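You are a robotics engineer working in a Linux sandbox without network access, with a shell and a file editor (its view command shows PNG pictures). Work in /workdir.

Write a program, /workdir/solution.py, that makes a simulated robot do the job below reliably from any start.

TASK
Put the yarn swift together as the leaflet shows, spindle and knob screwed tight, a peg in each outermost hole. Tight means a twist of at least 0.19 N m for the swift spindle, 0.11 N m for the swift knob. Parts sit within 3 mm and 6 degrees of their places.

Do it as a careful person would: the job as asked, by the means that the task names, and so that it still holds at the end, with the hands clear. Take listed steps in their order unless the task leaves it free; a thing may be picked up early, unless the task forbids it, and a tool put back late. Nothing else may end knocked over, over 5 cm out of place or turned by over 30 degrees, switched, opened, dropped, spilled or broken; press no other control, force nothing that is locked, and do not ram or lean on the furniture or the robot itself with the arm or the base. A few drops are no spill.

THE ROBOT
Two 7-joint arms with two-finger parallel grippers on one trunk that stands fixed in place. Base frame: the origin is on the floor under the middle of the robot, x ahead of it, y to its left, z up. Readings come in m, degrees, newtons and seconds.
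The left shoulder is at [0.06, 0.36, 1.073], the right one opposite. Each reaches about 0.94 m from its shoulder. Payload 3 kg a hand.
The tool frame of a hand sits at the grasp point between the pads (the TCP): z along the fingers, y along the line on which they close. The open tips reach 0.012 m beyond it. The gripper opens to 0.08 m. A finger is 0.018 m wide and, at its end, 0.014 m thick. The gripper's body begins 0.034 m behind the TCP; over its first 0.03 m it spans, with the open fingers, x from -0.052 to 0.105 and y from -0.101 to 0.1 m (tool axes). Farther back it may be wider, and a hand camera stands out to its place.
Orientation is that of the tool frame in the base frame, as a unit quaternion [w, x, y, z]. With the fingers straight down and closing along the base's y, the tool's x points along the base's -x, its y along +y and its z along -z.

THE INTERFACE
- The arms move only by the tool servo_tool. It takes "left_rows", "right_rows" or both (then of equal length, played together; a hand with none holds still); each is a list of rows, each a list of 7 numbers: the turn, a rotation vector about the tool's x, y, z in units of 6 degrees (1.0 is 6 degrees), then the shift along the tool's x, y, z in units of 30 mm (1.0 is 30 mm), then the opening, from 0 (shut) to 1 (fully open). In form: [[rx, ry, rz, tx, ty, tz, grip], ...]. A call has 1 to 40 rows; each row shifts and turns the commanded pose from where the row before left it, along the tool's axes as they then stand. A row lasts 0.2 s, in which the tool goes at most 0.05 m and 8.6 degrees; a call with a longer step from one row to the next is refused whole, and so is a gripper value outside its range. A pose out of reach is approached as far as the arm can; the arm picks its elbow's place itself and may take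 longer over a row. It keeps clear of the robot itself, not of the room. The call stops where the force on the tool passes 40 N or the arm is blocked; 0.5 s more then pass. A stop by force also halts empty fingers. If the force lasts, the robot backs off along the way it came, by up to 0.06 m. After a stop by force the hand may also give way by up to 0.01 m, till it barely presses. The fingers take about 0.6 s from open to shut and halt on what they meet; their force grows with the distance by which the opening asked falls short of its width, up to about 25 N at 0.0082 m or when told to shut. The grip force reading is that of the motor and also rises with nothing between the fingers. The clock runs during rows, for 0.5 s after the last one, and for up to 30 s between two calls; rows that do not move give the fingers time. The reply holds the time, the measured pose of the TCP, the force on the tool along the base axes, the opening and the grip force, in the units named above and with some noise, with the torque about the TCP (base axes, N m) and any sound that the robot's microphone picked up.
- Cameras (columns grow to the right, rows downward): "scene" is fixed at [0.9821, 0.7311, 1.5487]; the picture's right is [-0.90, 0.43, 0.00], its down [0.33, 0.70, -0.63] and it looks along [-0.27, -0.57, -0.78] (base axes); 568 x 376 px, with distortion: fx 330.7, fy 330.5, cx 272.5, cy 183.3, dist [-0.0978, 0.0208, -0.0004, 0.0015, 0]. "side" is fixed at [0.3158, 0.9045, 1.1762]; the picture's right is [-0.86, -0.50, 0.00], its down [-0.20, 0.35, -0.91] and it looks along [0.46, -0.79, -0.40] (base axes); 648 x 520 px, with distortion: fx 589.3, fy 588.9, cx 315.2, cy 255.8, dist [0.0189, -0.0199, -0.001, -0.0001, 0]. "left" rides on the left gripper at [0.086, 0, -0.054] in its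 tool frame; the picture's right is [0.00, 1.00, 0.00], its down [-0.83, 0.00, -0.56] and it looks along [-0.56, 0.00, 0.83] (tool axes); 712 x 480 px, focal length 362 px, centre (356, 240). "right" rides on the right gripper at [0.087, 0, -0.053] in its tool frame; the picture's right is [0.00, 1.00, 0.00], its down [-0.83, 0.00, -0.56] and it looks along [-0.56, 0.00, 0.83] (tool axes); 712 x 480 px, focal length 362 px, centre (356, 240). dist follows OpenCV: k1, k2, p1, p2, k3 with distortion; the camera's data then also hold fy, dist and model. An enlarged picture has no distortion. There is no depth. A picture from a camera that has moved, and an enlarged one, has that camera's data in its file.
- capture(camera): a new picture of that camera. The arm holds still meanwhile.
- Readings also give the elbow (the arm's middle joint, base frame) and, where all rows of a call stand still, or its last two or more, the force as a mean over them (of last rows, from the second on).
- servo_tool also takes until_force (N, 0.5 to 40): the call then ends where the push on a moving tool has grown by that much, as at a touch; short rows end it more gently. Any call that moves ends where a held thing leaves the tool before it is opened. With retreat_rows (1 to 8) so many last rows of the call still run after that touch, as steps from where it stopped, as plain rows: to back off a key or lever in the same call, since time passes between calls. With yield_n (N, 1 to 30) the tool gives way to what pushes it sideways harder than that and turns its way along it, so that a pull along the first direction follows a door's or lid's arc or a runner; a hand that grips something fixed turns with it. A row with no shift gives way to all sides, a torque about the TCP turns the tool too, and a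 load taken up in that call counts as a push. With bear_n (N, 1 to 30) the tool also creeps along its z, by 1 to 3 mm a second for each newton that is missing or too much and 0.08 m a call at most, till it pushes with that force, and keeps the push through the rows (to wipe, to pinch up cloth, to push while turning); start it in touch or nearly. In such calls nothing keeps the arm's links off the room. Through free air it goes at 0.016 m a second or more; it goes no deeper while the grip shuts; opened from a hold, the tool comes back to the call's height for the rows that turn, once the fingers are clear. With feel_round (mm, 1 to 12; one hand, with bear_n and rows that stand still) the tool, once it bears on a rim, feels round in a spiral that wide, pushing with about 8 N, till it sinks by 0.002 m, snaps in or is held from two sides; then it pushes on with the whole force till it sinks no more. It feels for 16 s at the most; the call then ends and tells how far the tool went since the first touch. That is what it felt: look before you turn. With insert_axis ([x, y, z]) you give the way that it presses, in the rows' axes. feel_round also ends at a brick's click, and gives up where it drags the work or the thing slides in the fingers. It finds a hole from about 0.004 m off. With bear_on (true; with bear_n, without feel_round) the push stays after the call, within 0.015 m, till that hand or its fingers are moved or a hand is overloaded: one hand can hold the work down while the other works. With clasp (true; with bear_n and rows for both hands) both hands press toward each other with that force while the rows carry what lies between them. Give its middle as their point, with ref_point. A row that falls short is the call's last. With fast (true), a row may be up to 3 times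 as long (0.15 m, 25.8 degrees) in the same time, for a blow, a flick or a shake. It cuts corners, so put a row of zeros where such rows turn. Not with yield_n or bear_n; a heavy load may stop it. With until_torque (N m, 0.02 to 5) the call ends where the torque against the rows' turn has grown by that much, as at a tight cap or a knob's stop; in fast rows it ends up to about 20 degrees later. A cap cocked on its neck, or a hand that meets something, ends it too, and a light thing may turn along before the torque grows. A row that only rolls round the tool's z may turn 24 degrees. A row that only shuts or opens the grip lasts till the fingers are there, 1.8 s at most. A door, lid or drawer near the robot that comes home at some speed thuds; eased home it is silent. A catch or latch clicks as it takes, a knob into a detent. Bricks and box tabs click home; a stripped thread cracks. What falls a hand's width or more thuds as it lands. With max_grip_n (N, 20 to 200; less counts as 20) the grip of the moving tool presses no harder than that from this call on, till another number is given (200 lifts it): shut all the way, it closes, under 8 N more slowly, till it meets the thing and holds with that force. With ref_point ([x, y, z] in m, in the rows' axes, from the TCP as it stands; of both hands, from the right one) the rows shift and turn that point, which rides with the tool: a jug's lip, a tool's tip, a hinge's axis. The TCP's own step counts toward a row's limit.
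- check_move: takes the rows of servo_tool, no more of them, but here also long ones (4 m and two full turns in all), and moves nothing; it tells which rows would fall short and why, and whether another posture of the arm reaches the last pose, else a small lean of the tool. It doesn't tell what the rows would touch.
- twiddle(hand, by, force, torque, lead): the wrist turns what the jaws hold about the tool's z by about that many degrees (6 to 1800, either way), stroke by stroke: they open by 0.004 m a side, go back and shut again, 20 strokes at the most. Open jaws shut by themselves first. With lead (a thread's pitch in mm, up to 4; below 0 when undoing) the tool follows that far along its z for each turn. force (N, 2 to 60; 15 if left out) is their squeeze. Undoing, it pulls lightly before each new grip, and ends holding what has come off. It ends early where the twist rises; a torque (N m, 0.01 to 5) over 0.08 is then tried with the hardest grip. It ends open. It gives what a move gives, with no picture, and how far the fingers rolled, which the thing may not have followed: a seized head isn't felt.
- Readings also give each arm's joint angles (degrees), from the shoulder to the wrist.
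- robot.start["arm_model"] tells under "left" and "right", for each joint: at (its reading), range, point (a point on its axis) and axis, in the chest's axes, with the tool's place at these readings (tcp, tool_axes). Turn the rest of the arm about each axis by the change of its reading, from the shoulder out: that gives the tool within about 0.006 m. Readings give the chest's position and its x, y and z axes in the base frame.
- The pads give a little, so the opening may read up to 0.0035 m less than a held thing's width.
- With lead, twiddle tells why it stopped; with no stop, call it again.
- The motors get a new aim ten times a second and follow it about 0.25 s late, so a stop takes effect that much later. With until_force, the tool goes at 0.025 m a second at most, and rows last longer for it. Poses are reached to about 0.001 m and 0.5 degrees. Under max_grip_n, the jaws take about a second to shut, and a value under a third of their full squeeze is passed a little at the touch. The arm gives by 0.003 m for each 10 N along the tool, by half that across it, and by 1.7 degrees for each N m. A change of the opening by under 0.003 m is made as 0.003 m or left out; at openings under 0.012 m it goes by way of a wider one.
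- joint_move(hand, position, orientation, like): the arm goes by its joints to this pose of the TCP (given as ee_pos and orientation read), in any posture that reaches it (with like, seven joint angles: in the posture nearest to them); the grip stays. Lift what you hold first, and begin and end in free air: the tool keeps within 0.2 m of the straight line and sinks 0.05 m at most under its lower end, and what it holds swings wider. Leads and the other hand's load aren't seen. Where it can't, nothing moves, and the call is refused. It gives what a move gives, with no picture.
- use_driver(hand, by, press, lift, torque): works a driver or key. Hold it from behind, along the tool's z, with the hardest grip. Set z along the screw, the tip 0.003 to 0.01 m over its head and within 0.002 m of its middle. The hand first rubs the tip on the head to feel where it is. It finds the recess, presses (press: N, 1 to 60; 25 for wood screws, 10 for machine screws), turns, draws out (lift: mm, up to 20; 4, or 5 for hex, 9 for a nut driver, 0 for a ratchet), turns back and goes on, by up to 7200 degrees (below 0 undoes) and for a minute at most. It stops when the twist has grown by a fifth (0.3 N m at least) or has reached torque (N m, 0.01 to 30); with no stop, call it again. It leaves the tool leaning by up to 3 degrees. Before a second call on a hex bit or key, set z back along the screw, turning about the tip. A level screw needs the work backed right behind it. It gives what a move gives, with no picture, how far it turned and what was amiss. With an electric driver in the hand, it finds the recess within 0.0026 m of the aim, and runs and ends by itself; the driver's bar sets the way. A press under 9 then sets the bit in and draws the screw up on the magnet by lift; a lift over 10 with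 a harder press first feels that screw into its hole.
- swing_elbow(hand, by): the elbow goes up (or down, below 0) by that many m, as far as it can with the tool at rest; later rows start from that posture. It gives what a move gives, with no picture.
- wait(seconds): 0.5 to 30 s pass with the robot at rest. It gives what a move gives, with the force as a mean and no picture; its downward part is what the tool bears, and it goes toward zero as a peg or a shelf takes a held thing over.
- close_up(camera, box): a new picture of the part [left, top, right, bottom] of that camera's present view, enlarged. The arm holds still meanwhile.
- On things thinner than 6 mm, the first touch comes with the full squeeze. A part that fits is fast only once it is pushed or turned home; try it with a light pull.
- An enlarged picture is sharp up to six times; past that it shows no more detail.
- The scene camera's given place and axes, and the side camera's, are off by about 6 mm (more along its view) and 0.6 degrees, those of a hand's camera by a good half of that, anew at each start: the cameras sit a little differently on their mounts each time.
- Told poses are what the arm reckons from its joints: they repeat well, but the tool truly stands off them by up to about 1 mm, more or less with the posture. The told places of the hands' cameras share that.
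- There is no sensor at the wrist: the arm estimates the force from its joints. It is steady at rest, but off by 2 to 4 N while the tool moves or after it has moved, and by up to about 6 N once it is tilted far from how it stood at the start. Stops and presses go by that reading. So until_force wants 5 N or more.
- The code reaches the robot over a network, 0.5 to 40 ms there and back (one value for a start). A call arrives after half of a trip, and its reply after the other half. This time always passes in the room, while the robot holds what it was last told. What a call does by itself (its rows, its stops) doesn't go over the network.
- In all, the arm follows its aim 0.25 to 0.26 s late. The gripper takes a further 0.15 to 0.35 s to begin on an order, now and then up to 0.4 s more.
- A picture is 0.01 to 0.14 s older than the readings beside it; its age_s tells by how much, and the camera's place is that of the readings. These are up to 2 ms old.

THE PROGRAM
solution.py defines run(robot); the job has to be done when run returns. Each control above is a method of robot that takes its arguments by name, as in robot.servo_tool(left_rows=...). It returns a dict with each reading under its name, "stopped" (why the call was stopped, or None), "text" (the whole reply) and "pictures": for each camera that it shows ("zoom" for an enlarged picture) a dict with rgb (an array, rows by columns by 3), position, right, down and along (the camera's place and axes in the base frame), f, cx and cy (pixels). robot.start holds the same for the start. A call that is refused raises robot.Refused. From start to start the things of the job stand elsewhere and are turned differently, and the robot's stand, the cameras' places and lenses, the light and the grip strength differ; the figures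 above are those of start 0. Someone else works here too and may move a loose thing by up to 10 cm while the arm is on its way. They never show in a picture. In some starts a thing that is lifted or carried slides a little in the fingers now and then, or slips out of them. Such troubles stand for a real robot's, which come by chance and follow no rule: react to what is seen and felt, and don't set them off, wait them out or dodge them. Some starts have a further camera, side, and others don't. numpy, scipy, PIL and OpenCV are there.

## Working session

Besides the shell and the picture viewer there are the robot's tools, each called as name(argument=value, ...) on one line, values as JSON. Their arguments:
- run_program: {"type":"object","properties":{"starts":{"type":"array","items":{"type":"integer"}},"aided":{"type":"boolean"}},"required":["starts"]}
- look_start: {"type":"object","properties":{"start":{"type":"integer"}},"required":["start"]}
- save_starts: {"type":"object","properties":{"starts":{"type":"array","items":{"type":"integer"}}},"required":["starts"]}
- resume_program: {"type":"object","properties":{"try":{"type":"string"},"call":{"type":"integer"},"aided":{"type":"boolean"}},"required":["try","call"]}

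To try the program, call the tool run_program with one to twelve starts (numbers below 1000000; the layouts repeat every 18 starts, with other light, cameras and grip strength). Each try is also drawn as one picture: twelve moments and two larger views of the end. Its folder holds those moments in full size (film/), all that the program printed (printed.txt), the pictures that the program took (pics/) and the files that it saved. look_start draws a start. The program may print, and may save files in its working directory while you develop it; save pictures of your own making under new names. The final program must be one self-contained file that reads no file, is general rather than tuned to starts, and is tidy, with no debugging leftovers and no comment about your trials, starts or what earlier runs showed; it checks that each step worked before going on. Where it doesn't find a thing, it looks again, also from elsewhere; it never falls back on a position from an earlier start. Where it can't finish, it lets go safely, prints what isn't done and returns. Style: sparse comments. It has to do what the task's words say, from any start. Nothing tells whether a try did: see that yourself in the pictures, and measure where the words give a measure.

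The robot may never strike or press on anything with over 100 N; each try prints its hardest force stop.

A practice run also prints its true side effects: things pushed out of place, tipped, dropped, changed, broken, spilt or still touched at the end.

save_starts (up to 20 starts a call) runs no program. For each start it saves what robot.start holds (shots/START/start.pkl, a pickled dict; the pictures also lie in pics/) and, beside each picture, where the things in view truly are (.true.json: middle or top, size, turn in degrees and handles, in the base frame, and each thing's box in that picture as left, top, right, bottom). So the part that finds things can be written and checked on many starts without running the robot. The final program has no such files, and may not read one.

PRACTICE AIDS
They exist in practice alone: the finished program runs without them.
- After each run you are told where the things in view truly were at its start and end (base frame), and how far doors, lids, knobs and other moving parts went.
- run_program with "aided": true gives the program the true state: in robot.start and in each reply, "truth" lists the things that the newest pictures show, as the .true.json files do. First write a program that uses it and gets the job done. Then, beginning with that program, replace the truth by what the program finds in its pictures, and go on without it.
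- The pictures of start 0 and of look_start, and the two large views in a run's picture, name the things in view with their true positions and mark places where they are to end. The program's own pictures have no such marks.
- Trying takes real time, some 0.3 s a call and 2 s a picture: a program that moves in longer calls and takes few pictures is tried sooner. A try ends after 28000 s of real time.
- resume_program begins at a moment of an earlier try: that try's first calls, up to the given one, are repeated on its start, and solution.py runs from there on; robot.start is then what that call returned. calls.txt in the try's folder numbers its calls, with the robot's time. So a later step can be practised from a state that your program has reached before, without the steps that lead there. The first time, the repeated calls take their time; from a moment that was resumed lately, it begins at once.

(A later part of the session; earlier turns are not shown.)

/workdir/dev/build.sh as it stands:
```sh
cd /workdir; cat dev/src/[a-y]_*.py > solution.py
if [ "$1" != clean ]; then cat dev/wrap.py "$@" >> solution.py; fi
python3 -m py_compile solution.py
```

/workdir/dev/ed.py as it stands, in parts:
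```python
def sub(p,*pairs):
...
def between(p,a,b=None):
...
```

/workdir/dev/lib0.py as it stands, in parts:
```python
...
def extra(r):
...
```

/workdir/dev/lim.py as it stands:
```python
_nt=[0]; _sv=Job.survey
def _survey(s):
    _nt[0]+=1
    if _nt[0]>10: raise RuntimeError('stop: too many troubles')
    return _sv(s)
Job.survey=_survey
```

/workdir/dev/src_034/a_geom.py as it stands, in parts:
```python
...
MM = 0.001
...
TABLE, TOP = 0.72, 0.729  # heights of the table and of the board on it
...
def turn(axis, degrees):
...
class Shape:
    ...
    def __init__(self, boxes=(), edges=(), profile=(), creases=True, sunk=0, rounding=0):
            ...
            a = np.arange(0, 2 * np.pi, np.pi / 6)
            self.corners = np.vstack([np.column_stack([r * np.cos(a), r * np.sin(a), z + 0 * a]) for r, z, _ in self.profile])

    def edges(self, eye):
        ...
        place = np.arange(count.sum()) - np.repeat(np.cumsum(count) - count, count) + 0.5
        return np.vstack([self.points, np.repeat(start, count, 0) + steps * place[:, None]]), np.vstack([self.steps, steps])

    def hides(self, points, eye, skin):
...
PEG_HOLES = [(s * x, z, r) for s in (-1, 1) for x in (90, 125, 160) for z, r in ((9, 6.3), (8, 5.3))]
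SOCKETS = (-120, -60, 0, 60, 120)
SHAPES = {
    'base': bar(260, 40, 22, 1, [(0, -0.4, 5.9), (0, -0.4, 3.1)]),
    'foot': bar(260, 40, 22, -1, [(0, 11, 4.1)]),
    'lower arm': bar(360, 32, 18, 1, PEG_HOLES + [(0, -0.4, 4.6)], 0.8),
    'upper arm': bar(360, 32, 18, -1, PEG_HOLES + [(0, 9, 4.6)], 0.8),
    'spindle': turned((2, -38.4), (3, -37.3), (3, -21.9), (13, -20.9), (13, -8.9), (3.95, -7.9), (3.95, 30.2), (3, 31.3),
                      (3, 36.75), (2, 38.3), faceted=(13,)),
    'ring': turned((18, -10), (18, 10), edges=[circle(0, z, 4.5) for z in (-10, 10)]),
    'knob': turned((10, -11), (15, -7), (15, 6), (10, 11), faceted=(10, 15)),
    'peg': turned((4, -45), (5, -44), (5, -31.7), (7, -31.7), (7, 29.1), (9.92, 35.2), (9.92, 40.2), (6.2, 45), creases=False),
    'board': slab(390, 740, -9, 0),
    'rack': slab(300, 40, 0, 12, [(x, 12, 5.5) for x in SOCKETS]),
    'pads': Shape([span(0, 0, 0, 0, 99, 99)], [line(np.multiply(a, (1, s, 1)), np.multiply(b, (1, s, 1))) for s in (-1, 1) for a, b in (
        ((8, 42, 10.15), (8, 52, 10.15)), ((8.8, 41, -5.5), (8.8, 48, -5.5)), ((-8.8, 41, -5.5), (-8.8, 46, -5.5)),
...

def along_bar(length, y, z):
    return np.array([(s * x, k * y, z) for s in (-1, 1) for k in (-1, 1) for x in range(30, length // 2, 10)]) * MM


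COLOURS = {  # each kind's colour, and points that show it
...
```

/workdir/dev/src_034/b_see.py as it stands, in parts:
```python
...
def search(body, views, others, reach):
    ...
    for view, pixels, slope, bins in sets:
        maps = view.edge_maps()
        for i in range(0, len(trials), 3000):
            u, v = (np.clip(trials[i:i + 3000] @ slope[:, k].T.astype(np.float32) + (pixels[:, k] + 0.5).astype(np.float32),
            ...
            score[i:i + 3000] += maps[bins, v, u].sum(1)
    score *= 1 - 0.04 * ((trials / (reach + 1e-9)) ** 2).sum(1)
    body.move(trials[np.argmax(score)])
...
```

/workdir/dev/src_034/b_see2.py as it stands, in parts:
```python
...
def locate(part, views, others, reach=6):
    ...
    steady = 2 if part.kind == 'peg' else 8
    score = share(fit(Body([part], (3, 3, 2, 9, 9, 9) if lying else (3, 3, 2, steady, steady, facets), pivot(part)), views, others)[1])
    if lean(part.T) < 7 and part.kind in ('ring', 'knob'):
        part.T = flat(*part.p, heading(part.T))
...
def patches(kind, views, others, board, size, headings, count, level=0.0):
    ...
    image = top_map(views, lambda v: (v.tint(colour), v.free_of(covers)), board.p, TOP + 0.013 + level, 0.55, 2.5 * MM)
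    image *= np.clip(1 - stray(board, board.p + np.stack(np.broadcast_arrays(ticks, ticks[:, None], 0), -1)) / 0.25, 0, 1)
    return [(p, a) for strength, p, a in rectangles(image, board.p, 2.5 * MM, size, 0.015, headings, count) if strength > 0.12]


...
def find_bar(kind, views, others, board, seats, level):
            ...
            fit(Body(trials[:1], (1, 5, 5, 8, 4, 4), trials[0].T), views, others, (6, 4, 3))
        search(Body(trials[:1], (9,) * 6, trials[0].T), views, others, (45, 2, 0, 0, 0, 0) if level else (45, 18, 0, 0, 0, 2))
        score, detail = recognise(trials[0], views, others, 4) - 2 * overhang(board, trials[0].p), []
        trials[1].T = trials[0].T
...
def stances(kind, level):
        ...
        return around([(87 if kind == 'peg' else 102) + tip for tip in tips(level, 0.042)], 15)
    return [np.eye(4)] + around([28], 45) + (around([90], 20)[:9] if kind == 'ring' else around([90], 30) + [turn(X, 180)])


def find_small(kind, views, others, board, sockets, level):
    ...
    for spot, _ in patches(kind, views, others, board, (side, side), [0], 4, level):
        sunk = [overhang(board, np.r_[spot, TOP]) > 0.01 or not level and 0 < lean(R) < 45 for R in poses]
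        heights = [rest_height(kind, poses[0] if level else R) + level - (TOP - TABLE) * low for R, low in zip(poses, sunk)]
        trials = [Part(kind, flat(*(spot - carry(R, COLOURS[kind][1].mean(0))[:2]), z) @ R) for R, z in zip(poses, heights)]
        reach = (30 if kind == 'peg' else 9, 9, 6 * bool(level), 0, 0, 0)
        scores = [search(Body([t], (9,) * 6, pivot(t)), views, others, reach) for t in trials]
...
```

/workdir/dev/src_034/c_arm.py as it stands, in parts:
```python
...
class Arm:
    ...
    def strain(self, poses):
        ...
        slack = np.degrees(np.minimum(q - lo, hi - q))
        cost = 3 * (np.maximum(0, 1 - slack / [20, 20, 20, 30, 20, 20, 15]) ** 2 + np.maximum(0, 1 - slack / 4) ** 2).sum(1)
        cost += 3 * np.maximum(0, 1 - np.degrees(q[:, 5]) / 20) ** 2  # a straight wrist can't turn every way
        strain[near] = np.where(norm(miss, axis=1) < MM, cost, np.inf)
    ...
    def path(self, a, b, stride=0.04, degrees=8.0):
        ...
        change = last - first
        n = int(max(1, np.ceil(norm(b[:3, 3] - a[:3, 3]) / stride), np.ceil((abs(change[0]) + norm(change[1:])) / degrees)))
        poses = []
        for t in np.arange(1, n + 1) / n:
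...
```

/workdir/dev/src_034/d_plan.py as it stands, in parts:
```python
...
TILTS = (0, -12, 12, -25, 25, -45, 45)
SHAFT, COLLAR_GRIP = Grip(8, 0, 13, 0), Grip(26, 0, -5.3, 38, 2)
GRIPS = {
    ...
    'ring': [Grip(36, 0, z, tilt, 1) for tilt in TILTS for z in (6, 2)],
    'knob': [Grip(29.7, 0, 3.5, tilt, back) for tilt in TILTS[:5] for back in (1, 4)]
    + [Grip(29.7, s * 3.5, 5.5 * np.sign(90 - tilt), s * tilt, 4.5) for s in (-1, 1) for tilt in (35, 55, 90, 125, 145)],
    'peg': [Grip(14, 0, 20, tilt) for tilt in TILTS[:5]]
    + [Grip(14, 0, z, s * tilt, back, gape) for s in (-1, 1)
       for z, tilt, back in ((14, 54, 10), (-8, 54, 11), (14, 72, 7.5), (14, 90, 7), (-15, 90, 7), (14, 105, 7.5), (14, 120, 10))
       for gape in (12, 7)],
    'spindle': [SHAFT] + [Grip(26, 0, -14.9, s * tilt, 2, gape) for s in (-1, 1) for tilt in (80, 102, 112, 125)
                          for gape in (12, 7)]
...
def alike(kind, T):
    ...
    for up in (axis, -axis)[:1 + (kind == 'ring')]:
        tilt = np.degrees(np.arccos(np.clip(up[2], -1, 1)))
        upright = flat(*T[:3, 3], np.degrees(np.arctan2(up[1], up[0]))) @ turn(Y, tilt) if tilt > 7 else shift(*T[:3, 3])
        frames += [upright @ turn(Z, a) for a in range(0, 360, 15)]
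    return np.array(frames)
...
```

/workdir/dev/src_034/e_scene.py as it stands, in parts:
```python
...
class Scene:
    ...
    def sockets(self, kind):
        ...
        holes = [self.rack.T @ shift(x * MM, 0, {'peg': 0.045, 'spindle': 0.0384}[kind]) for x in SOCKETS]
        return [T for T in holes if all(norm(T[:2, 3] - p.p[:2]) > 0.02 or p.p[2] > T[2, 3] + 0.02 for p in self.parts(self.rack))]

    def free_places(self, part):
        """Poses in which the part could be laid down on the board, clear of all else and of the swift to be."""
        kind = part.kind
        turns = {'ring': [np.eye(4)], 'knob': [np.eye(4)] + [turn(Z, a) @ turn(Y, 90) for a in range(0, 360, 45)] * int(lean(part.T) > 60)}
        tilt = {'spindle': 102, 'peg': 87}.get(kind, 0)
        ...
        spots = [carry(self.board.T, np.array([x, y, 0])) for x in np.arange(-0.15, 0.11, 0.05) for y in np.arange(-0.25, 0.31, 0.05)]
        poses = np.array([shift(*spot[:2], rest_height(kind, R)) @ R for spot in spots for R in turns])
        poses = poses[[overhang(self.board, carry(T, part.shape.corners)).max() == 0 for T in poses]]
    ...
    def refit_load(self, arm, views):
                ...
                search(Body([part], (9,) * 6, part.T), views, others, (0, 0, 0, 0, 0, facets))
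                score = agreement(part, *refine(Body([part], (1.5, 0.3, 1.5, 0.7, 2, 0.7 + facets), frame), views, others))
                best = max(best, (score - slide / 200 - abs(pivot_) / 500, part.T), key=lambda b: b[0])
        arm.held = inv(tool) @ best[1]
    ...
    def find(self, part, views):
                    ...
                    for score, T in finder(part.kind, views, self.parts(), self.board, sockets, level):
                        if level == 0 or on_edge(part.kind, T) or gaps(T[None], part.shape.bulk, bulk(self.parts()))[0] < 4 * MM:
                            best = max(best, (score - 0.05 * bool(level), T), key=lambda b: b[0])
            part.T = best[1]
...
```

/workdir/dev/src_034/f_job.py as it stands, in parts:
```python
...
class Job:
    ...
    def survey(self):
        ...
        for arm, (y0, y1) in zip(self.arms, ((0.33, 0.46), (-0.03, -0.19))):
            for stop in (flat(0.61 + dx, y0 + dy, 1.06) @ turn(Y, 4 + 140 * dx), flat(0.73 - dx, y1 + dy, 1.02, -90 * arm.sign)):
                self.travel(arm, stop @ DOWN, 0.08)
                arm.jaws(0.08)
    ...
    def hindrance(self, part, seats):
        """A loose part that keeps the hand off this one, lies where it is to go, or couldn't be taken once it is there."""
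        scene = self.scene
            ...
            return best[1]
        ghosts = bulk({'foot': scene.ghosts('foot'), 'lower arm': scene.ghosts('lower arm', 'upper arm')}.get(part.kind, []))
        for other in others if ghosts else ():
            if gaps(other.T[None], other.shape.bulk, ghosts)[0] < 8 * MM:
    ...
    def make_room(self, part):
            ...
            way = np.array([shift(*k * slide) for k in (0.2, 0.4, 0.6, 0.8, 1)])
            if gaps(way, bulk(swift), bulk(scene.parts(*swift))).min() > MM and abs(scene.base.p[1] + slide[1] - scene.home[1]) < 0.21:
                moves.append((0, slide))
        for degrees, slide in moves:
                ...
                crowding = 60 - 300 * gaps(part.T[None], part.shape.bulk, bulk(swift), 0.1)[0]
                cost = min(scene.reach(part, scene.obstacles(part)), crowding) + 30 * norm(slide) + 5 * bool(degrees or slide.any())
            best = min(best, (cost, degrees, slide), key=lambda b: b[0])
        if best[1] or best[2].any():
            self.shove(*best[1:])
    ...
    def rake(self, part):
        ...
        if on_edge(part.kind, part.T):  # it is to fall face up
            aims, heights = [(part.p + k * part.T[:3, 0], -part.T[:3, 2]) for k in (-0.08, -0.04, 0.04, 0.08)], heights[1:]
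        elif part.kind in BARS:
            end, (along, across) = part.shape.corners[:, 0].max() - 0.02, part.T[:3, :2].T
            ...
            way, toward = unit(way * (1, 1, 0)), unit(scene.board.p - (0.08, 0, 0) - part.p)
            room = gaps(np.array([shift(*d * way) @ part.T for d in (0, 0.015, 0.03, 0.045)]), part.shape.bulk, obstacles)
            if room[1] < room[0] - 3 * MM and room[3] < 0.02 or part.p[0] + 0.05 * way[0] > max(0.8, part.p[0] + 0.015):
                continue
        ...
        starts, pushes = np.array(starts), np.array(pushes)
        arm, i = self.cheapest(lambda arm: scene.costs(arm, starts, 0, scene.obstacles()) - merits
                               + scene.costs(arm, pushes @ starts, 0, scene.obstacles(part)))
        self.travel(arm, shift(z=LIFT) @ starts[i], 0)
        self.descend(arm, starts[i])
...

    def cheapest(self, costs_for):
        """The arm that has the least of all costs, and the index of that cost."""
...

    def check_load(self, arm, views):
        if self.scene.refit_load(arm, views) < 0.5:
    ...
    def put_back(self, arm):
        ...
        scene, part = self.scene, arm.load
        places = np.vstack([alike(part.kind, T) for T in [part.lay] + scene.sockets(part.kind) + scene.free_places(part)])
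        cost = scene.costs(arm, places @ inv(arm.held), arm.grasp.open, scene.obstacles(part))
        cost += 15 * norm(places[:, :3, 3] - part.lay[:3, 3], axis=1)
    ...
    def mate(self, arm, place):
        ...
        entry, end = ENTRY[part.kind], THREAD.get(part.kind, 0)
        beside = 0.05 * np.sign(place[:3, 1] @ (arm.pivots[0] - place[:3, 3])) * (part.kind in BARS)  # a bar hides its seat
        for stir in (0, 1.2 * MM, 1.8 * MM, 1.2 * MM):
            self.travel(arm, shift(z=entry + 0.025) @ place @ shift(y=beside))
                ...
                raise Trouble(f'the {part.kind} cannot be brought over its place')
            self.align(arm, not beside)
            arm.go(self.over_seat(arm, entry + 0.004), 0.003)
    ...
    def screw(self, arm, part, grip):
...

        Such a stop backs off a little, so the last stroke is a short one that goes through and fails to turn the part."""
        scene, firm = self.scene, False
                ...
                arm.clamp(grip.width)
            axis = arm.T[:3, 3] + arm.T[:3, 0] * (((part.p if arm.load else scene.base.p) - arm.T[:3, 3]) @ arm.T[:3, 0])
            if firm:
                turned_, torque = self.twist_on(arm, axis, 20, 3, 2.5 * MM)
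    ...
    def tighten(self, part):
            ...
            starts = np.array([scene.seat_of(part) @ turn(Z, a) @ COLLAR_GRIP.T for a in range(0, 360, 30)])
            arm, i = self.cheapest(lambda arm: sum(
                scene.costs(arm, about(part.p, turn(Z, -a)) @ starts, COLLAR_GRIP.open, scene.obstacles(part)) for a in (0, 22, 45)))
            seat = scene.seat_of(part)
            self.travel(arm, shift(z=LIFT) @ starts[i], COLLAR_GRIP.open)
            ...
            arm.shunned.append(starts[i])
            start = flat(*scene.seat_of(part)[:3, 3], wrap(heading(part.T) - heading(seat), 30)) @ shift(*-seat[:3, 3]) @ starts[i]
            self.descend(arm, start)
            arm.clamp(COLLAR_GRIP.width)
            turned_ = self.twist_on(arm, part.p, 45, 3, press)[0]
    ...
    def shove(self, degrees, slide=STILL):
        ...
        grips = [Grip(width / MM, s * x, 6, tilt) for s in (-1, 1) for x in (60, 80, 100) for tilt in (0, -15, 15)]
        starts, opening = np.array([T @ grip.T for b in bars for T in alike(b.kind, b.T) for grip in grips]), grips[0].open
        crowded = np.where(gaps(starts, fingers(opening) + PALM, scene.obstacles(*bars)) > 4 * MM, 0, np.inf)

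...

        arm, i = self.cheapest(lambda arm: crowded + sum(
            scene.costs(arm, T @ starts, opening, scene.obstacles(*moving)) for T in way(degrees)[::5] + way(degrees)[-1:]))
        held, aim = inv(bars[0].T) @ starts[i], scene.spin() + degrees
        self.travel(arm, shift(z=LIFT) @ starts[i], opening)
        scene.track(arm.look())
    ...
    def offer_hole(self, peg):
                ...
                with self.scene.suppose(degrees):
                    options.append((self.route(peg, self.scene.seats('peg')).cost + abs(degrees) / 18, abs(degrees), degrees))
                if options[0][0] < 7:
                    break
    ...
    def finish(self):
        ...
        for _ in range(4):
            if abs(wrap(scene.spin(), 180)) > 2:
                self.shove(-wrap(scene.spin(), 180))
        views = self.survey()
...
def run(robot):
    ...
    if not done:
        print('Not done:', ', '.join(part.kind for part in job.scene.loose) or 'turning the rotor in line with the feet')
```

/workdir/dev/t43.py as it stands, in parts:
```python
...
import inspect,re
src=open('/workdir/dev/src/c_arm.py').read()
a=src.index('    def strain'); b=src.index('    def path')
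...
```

```bash
cd /workdir; cat > /tmp/e.py <<'EOF'
exec(open('/workdir/dev/ed.py').read())
sub('a_geom.py',
("""            self.corners = np.vstack([np.column_stack([r * np.cos(a), r * np.sin(a), z + 0 * a]) for r, z, _ in self.profile])
""","""            rims = [np.column_stack([r * np.cos(a), r * np.sin(a), z + 0 * a]) for r, z, _ in self.profile]
            self.corners = np.vstack(rims)
"""),
("""        return np.vstack([self.points, np.repeat(start, count, 0) + steps * place[:, None]]), np.vstack([self.steps, steps])
""","""        points = np.repeat(start, count, 0) + steps * place[:, None]
        return np.vstack([self.points, points]), np.vstack([self.steps, steps])
"""),
("""    'spindle': turned((2, -38.4), (3, -37.3), (3, -21.9), (13, -20.9), (13, -8.9), (3.95, -7.9), (3.95, 30.2), (3, 31.3),
                      (3, 36.75), (2, 38.3), faceted=(13,)),
""","""    'spindle': turned((2, -38.4), (3, -37.3), (3, -21.9), (13, -20.9), (13, -8.9), (3.95, -7.9), (3.95, 30.2),
                      (3, 31.3), (3, 36.75), (2, 38.3), faceted=(13,)),
"""),
("(9.92, 40.2), (6.2, 45), creases=False),","(9.92, 40.2), (6.2, 45),\n                  creases=False),"),
(between('a_geom.py',"    'pads': Shape(","}\n\n\ndef along_bar"),
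"""    'pads': Shape([span(0, 0, 0, 0, 99, 99)], [line(*np.multiply(e, (1, s, 1))) for s in (-1, 1) for e in PAD_EDGES]),
"""),
("SOCKETS = (-120, -60, 0, 60, 120)\n","""SOCKETS = (-120, -60, 0, 60, 120)
PAD_EDGES = (((8, 42, 10.15), (8, 52, 10.15)), ((8.8, 41, -5.5), (8.8, 48, -5.5)), ((-8.8, 41, -5.5), (-8.8, 46, -5.5)),
             ((-8.8, 40, -5), (-8.8, 40, 0)), ((8.8, 49.25, -5), (8.8, 49.25, 7)), ((8.8, 54.2, -5), (8.8, 54.2, 7)))
"""))
sub('b_see.py',
(between('b_see.py',"        maps = view.edge_maps()\n","    score *= 1 - 0.04"),
"""        maps, pixels, slope = view.edge_maps(), (pixels + 0.5).astype(np.float32), slope.astype(np.float32)
        for i in range(0, len(trials), 3000):
            u, v = (np.clip(trials[i:i + 3000] @ slope[:, k].T + pixels[:, k], 0, view.size[k] - 1).astype(np.int32)
                    for k in (0, 1))
            score[i:i + 3000] += maps[bins, v, u].sum(1)
"""))
sub('b_see2.py',
("""    score = share(fit(Body([part], (3, 3, 2, 9, 9, 9) if lying else (3, 3, 2, steady, steady, facets), pivot(part)), views, others)[1])
""","""    sigma = (3, 3, 2, 9, 9, 9) if lying else (3, 3, 2, steady, steady, facets)
    score = share(fit(Body([part], sigma, pivot(part)), views, others)[1])
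"""),
("""    image *= np.clip(1 - stray(board, board.p + np.stack(np.broadcast_arrays(ticks, ticks[:, None], 0), -1)) / 0.25, 0, 1)
    return [(p, a) for strength, p, a in rectangles(image, board.p, 2.5 * MM, size, 0.015, headings, count) if strength > 0.12]
""","""    cells = board.p + np.stack(np.broadcast_arrays(ticks, ticks[:, None], 0), -1)
    image *= np.clip(1 - stray(board, cells) / 0.25, 0, 1)
    found = rectangles(image, board.p, 2.5 * MM, size, 0.015, headings, count)
    return [(p, angle) for strength, p, angle in found if strength > 0.12]
"""),
("""        search(Body(trials[:1], (9,) * 6, trials[0].T), views, others, (45, 2, 0, 0, 0, 0) if level else (45, 18, 0, 0, 0, 2))
""","""        reach = (45, 2, 0, 0, 0, 0) if level else (45, 18, 0, 0, 0, 2)
        search(Body(trials[:1], (9,) * 6, trials[0].T), views, others, reach)
"""),
("""    return [np.eye(4)] + around([28], 45) + (around([90], 20)[:9] if kind == 'ring' else around([90], 30) + [turn(X, 180)])
""","""    toppled = around([90], 20)[:9] if kind == 'ring' else around([90], 30) + [turn(X, 180)]
    return [np.eye(4)] + around([28], 45) + toppled
"""),
(between('b_see2.py',"        sunk = [overhang(board","        reach = (30 if kind"),
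"""        trials = []
        for R in poses:
            on_table = overhang(board, np.r_[spot, TOP]) > 0.01 or not level and 0 < lean(R) < 45
            z = rest_height(kind, poses[0] if level else R) + level - (TOP - TABLE) * on_table
            trials.append(Part(kind, flat(*(spot - carry(R, COLOURS[kind][1].mean(0))[:2]), z) @ R))
"""))
sub('c_arm.py',
("""        cost = 3 * (np.maximum(0, 1 - slack / [20, 20, 20, 30, 20, 20, 15]) ** 2 + np.maximum(0, 1 - slack / 4) ** 2).sum(1)
""","""        cost = 3 * sum(np.maximum(0, 1 - slack / wanted) ** 2 for wanted in ([20, 20, 20, 30, 20, 20, 15], 4)).sum(1)
"""),
("""        n = int(max(1, np.ceil(norm(b[:3, 3] - a[:3, 3]) / stride), np.ceil((abs(change[0]) + norm(change[1:])) / degrees)))
""","""        n = int(np.ceil(max(1, norm(b[:3, 3] - a[:3, 3]) / stride, (abs(change[0]) + norm(change[1:])) / degrees)))
"""))
sub('d_plan.py',
(between('d_plan.py',"    'knob': [Grip(29.7","    'spindle': [SHAFT]"),
"""    'knob': [Grip(29.7, 0, 3.5, tilt, back) for tilt in TILTS[:5] for back in (1, 4)]
    + [Grip(29.7, s * 3.5, 5.5 * np.sign(90 - tilt), s * tilt, 4.5)
       for s in (-1, 1) for tilt in (35, 55, 90, 125, 145)],
    'peg': [Grip(14, 0, 20, tilt) for tilt in TILTS[:5]]
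    + [Grip(14, 0, z, s * tilt, back, gape) for s in (-1, 1) for z, tilt, back in LYING_PEG for gape in (12, 7)],
"""),
("SHAFT, COLLAR_GRIP =","LYING_PEG = ((14, 54, 10), (-8, 54, 11), (14, 72, 7.5), (14, 90, 7), (-15, 90, 7), (14, 105, 7.5), (14, 120, 10))\nSHAFT, COLLAR_GRIP ="),
("""        tilt = np.degrees(np.arccos(np.clip(up[2], -1, 1)))
        upright = flat(*T[:3, 3], np.degrees(np.arctan2(up[1], up[0]))) @ turn(Y, tilt) if tilt > 7 else shift(*T[:3, 3])
""","""        tilt, bearing = np.degrees([np.arccos(np.clip(up[2], -1, 1)), np.arctan2(up[1], up[0])])
        upright = flat(*T[:3, 3], bearing) @ turn(Y, tilt) if tilt > 7 else shift(*T[:3, 3])
"""))
sub('e_scene.py',
("""        return [T for T in holes if all(norm(T[:2, 3] - p.p[:2]) > 0.02 or p.p[2] > T[2, 3] + 0.02 for p in self.parts(self.rack))]
""","""        low = [part for part in self.parts(self.rack) if part.p[2] < holes[0][2, 3] + 0.02]
        return [T for T in holes if all(norm(T[:2, 3] - part.p[:2]) > 0.02 for part in low)]
"""),
(between('e_scene.py',"        kind = part.kind\n        turns = {","        poses = np.array([shift(*spot"),
"""        kind, tilt = part.kind, {'spindle': 102, 'peg': 87, 'knob': 90}.get(part.kind, 0)
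        turns = [turn(Z, a) @ turn(Y, tilt) for a in range(0, 360 if tilt else 180, 45)]
        if kind in ('ring', 'knob'):
            turns = [np.eye(4)] + (turns if kind == 'knob' and lean(part.T) > 60 else [])
        grid = itertools.product(np.arange(-0.15, 0.11, 0.05), np.arange(-0.25, 0.31, 0.05), [0])
        spots = carry(self.board.T, np.array(list(grid)))
"""),
("""                score = agreement(part, *refine(Body([part], (1.5, 0.3, 1.5, 0.7, 2, 0.7 + facets), frame), views, others))
""","""                body = Body([part], (1.5, 0.3, 1.5, 0.7, 2, 0.7 + facets), frame)
                score = agreement(part, *refine(body, views, others))
"""),
("""                        if level == 0 or on_edge(part.kind, T) or gaps(T[None], part.shape.bulk, bulk(self.parts()))[0] < 4 * MM:
""","""                        propped = gaps(T[None], part.shape.bulk, bulk(self.parts()))[0] < 4 * MM
                        if level == 0 or propped or on_edge(part.kind, T):
"""))
sub('f_job.py',
("""            for stop in (flat(0.61 + dx, y0 + dy, 1.06) @ turn(Y, 4 + 140 * dx), flat(0.73 - dx, y1 + dy, 1.02, -90 * arm.sign)):
""","""            ahead = flat(0.61 + dx, y0 + dy, 1.06) @ turn(Y, 4 + 140 * dx)
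            for stop in (ahead, flat(0.73 - dx, y1 + dy, 1.02, -90 * arm.sign)):
"""),
('''"""A loose part that keeps the hand off this one, lies where it is to go, or couldn't be taken once it is there."""''',
 '''"""A loose part that keeps the hand off this one, lies where it is to go, or couldn't be taken later."""'''),
("""        ghosts = bulk({'foot': scene.ghosts('foot'), 'lower arm': scene.ghosts('lower arm', 'upper arm')}.get(part.kind, []))
""","""        ghosts = bulk(scene.ghosts(*{'foot': ['foot'], 'lower arm': ['lower arm', 'upper arm']}.get(part.kind, [])))
"""),
("""            if gaps(way, bulk(swift), bulk(scene.parts(*swift))).min() > MM and abs(scene.base.p[1] + slide[1] - scene.home[1]) < 0.21:
""","""            clear = gaps(way, bulk(swift), bulk(scene.parts(*swift))).min() > MM
            if clear and abs(scene.base.p[1] + slide[1] - scene.home[1]) < 0.21:
"""),
("""                cost = min(scene.reach(part, scene.obstacles(part)), crowding) + 30 * norm(slide) + 5 * bool(degrees or slide.any())
""","""                cost = min(scene.reach(part, scene.obstacles(part)), crowding)
            cost += 30 * norm(slide) + 5 * bool(degrees or slide.any())
"""),
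("""            aims, heights = [(part.p + k * part.T[:3, 0], -part.T[:3, 2]) for k in (-0.08, -0.04, 0.04, 0.08)], heights[1:]
""","""            aims = [(part.p + k * part.T[:3, 0], -part.T[:3, 2]) for k in (-0.08, -0.04, 0.04, 0.08)]
            heights = heights[1:]
"""),
("""            room = gaps(np.array([shift(*d * way) @ part.T for d in (0, 0.015, 0.03, 0.045)]), part.shape.bulk, obstacles)
""","""            room = gaps(np.array([shift(*0.015 * k * way) @ part.T for k in range(4)]), part.shape.bulk, obstacles)
"""),
("""        places = np.vstack([alike(part.kind, T) for T in [part.lay] + scene.sockets(part.kind) + scene.free_places(part)])
""","""        places = [part.lay] + scene.sockets(part.kind) + scene.free_places(part)
        places = np.vstack([alike(part.kind, T) for T in places])
"""),
("""        beside = 0.05 * np.sign(place[:3, 1] @ (arm.pivots[0] - place[:3, 3])) * (part.kind in BARS)  # a bar hides its seat
""","""        hides_seat = part.kind in BARS
        beside = 0.05 * np.sign(place[:3, 1] @ (arm.pivots[0] - place[:3, 3])) * hides_seat
"""),
("self.align(arm, not beside)","self.align(arm, not hides_seat)"),
("""Such a stop backs off a little, so the last stroke is a short one that goes through and fails to turn the part.""",
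 """Such a stop backs off a little, so the last stroke is a short one that goes on and fails to turn the part."""),
("""            axis = arm.T[:3, 3] + arm.T[:3, 0] * (((part.p if arm.load else scene.base.p) - arm.T[:3, 3]) @ arm.T[:3, 0])
""","""            axis = carry(arm.T, X * carry(inv(arm.T), part.p if arm.load else scene.base.p))
"""),
("""            arm, i = self.cheapest(lambda arm: sum(
                scene.costs(arm, about(part.p, turn(Z, -a)) @ starts, COLLAR_GRIP.open, scene.obstacles(part)) for a in (0, 22, 45)))
""","""            sweep = [about(part.p, turn(Z, -a)) @ starts for a in (0, 22, 45)]
            arm, i = self.cheapest(sweep, COLLAR_GRIP.open, scene.obstacles(part))
"""),
("""            start = flat(*scene.seat_of(part)[:3, 3], wrap(heading(part.T) - heading(seat), 30)) @ shift(*-seat[:3, 3]) @ starts[i]
            self.descend(arm, start)
""","""            onto_facets = flat(*scene.seat_of(part)[:3, 3], wrap(heading(part.T) - heading(seat), 30))
            self.descend(arm, onto_facets @ shift(*-seat[:3, 3]) @ starts[i])
"""),
(between('f_job.py',"    def cheapest(self","    def check_load"),
'''    def cheapest(self, sweep, opening, obstacles, extra=lambda arm: 0):
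        """Chooses the arm and the start for a move; sweep gives all starts' poses at each stage of that move."""
        cost = np.array([extra(arm) + sum(self.scene.costs(arm, poses, opening, obstacles) for poses in sweep)
                         for arm in self.arms])
        side, i = np.unravel_index(cost.argmin(), cost.shape)
        if np.isinf(cost[side, i]):
            raise Trouble('neither hand can get to the work')
        return self.arms[side], i

'''),
("""        arm, i = self.cheapest(lambda arm: scene.costs(arm, starts, 0, scene.obstacles()) - merits
                               + scene.costs(arm, pushes @ starts, 0, scene.obstacles(part)))
""","""        arm, i = self.cheapest([pushes @ starts], 0, scene.obstacles(part),
                               lambda arm: scene.costs(arm, starts, 0, scene.obstacles()) - merits)
"""),
("""        starts, opening = np.array([T @ grip.T for b in bars for T in alike(b.kind, b.T) for grip in grips]), grips[0].open
""","""        starts = np.array([T @ grip.T for b in bars for T in alike(b.kind, b.T) for grip in grips])
        opening = grips[0].open
"""),
("""        arm, i = self.cheapest(lambda arm: crowded + sum(
            scene.costs(arm, T @ starts, opening, scene.obstacles(*moving)) for T in way(degrees)[::5] + way(degrees)[-1:]))
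        held, aim = inv(bars[0].T) @ starts[i], scene.spin() + degrees
""","""        sweep = [T @ starts for T in way(degrees)[::5] + way(degrees)[-1:]]
        arm, i = self.cheapest(sweep, opening, scene.obstacles(*moving), lambda arm: crowded)
        slack = 1.5 * np.sign(degrees)
        held, aim = inv(bars[0].T) @ starts[i], scene.spin() + degrees + slack
"""),
("""                    options.append((self.route(peg, self.scene.seats('peg')).cost + abs(degrees) / 18, abs(degrees), degrees))
""","""                    cost = self.route(peg, self.scene.seats('peg')).cost
                options.append((cost + abs(degrees) / 18, abs(degrees), degrees))
"""),
("""        print('Not done:', ', '.join(part.kind for part in job.scene.loose) or 'turning the rotor in line with the feet')
""","""        print('Not done:', ', '.join(part.kind for part in job.scene.loose) or 'lining the rotor up with the feet')
"""),
("if abs(wrap(scene.spin(), 180)) > 2:\n","if abs(wrap(scene.spin(), 180)) > 1.5:\n"),
)
EOF
export OMP_NUM_THREADS=1; python3 dev/t10.py 0 9 12 16 > /tmp/b1 2>&1 & python3 dev/t37.py 034_start20 > /tmp/b2 2>&1; wait; python3 /tmp/e.py;  awk 'length>120{print FILENAME":"FNR": "length": "$0}' dev/src/*.py;  python3 dev/t10.py 0 9 12 16 > /tmp/a1 2>&1 & python3 dev/t37.py 034_start20 > /tmp/a2 2>&1; wait; diff <(sed 's/[0-9]*s$//' /tmp/a1) <(sed 's/[0-9]*s$//' /tmp/b1); cat /tmp/a2 /tmp/b2 | cut -c1-400
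```

```text
034_start20 call 18 cpu 12: basenan foot0.5 spind0.5 ring0.6 lower1.0 upper0.9 knob0.5 peg0.7 peg0.9 peg0.7 peg0.7
034_start20 call 96 cpu 2: base1.1 foot1.0 spind0.5 ring1.0 lower1.0 upper1.0 knob0.5 peg1.1 peg1.3 peg1.1 peg0.4
034_start20 call 716 cpu 4: basenan
034_start20 call 18 cpu 12: basenan foot0.5 spind0.5 ring0.6 lower1.0 upper0.9 knob0.5 peg0.7 peg0.9 peg0.7 peg0.7
034_start20 call 96 cpu 2: base1.1 foot1.0 spind0.5 ring1.0 lower1.0 upper1.0 knob0.5 peg1.1 peg1.3 peg1.1 peg0.4
034_start20 call 716 cpu 4: basenan
```

```bash
cd /workdir; sh dev/build.sh dev/lim.py
```

```text
(no output)
```

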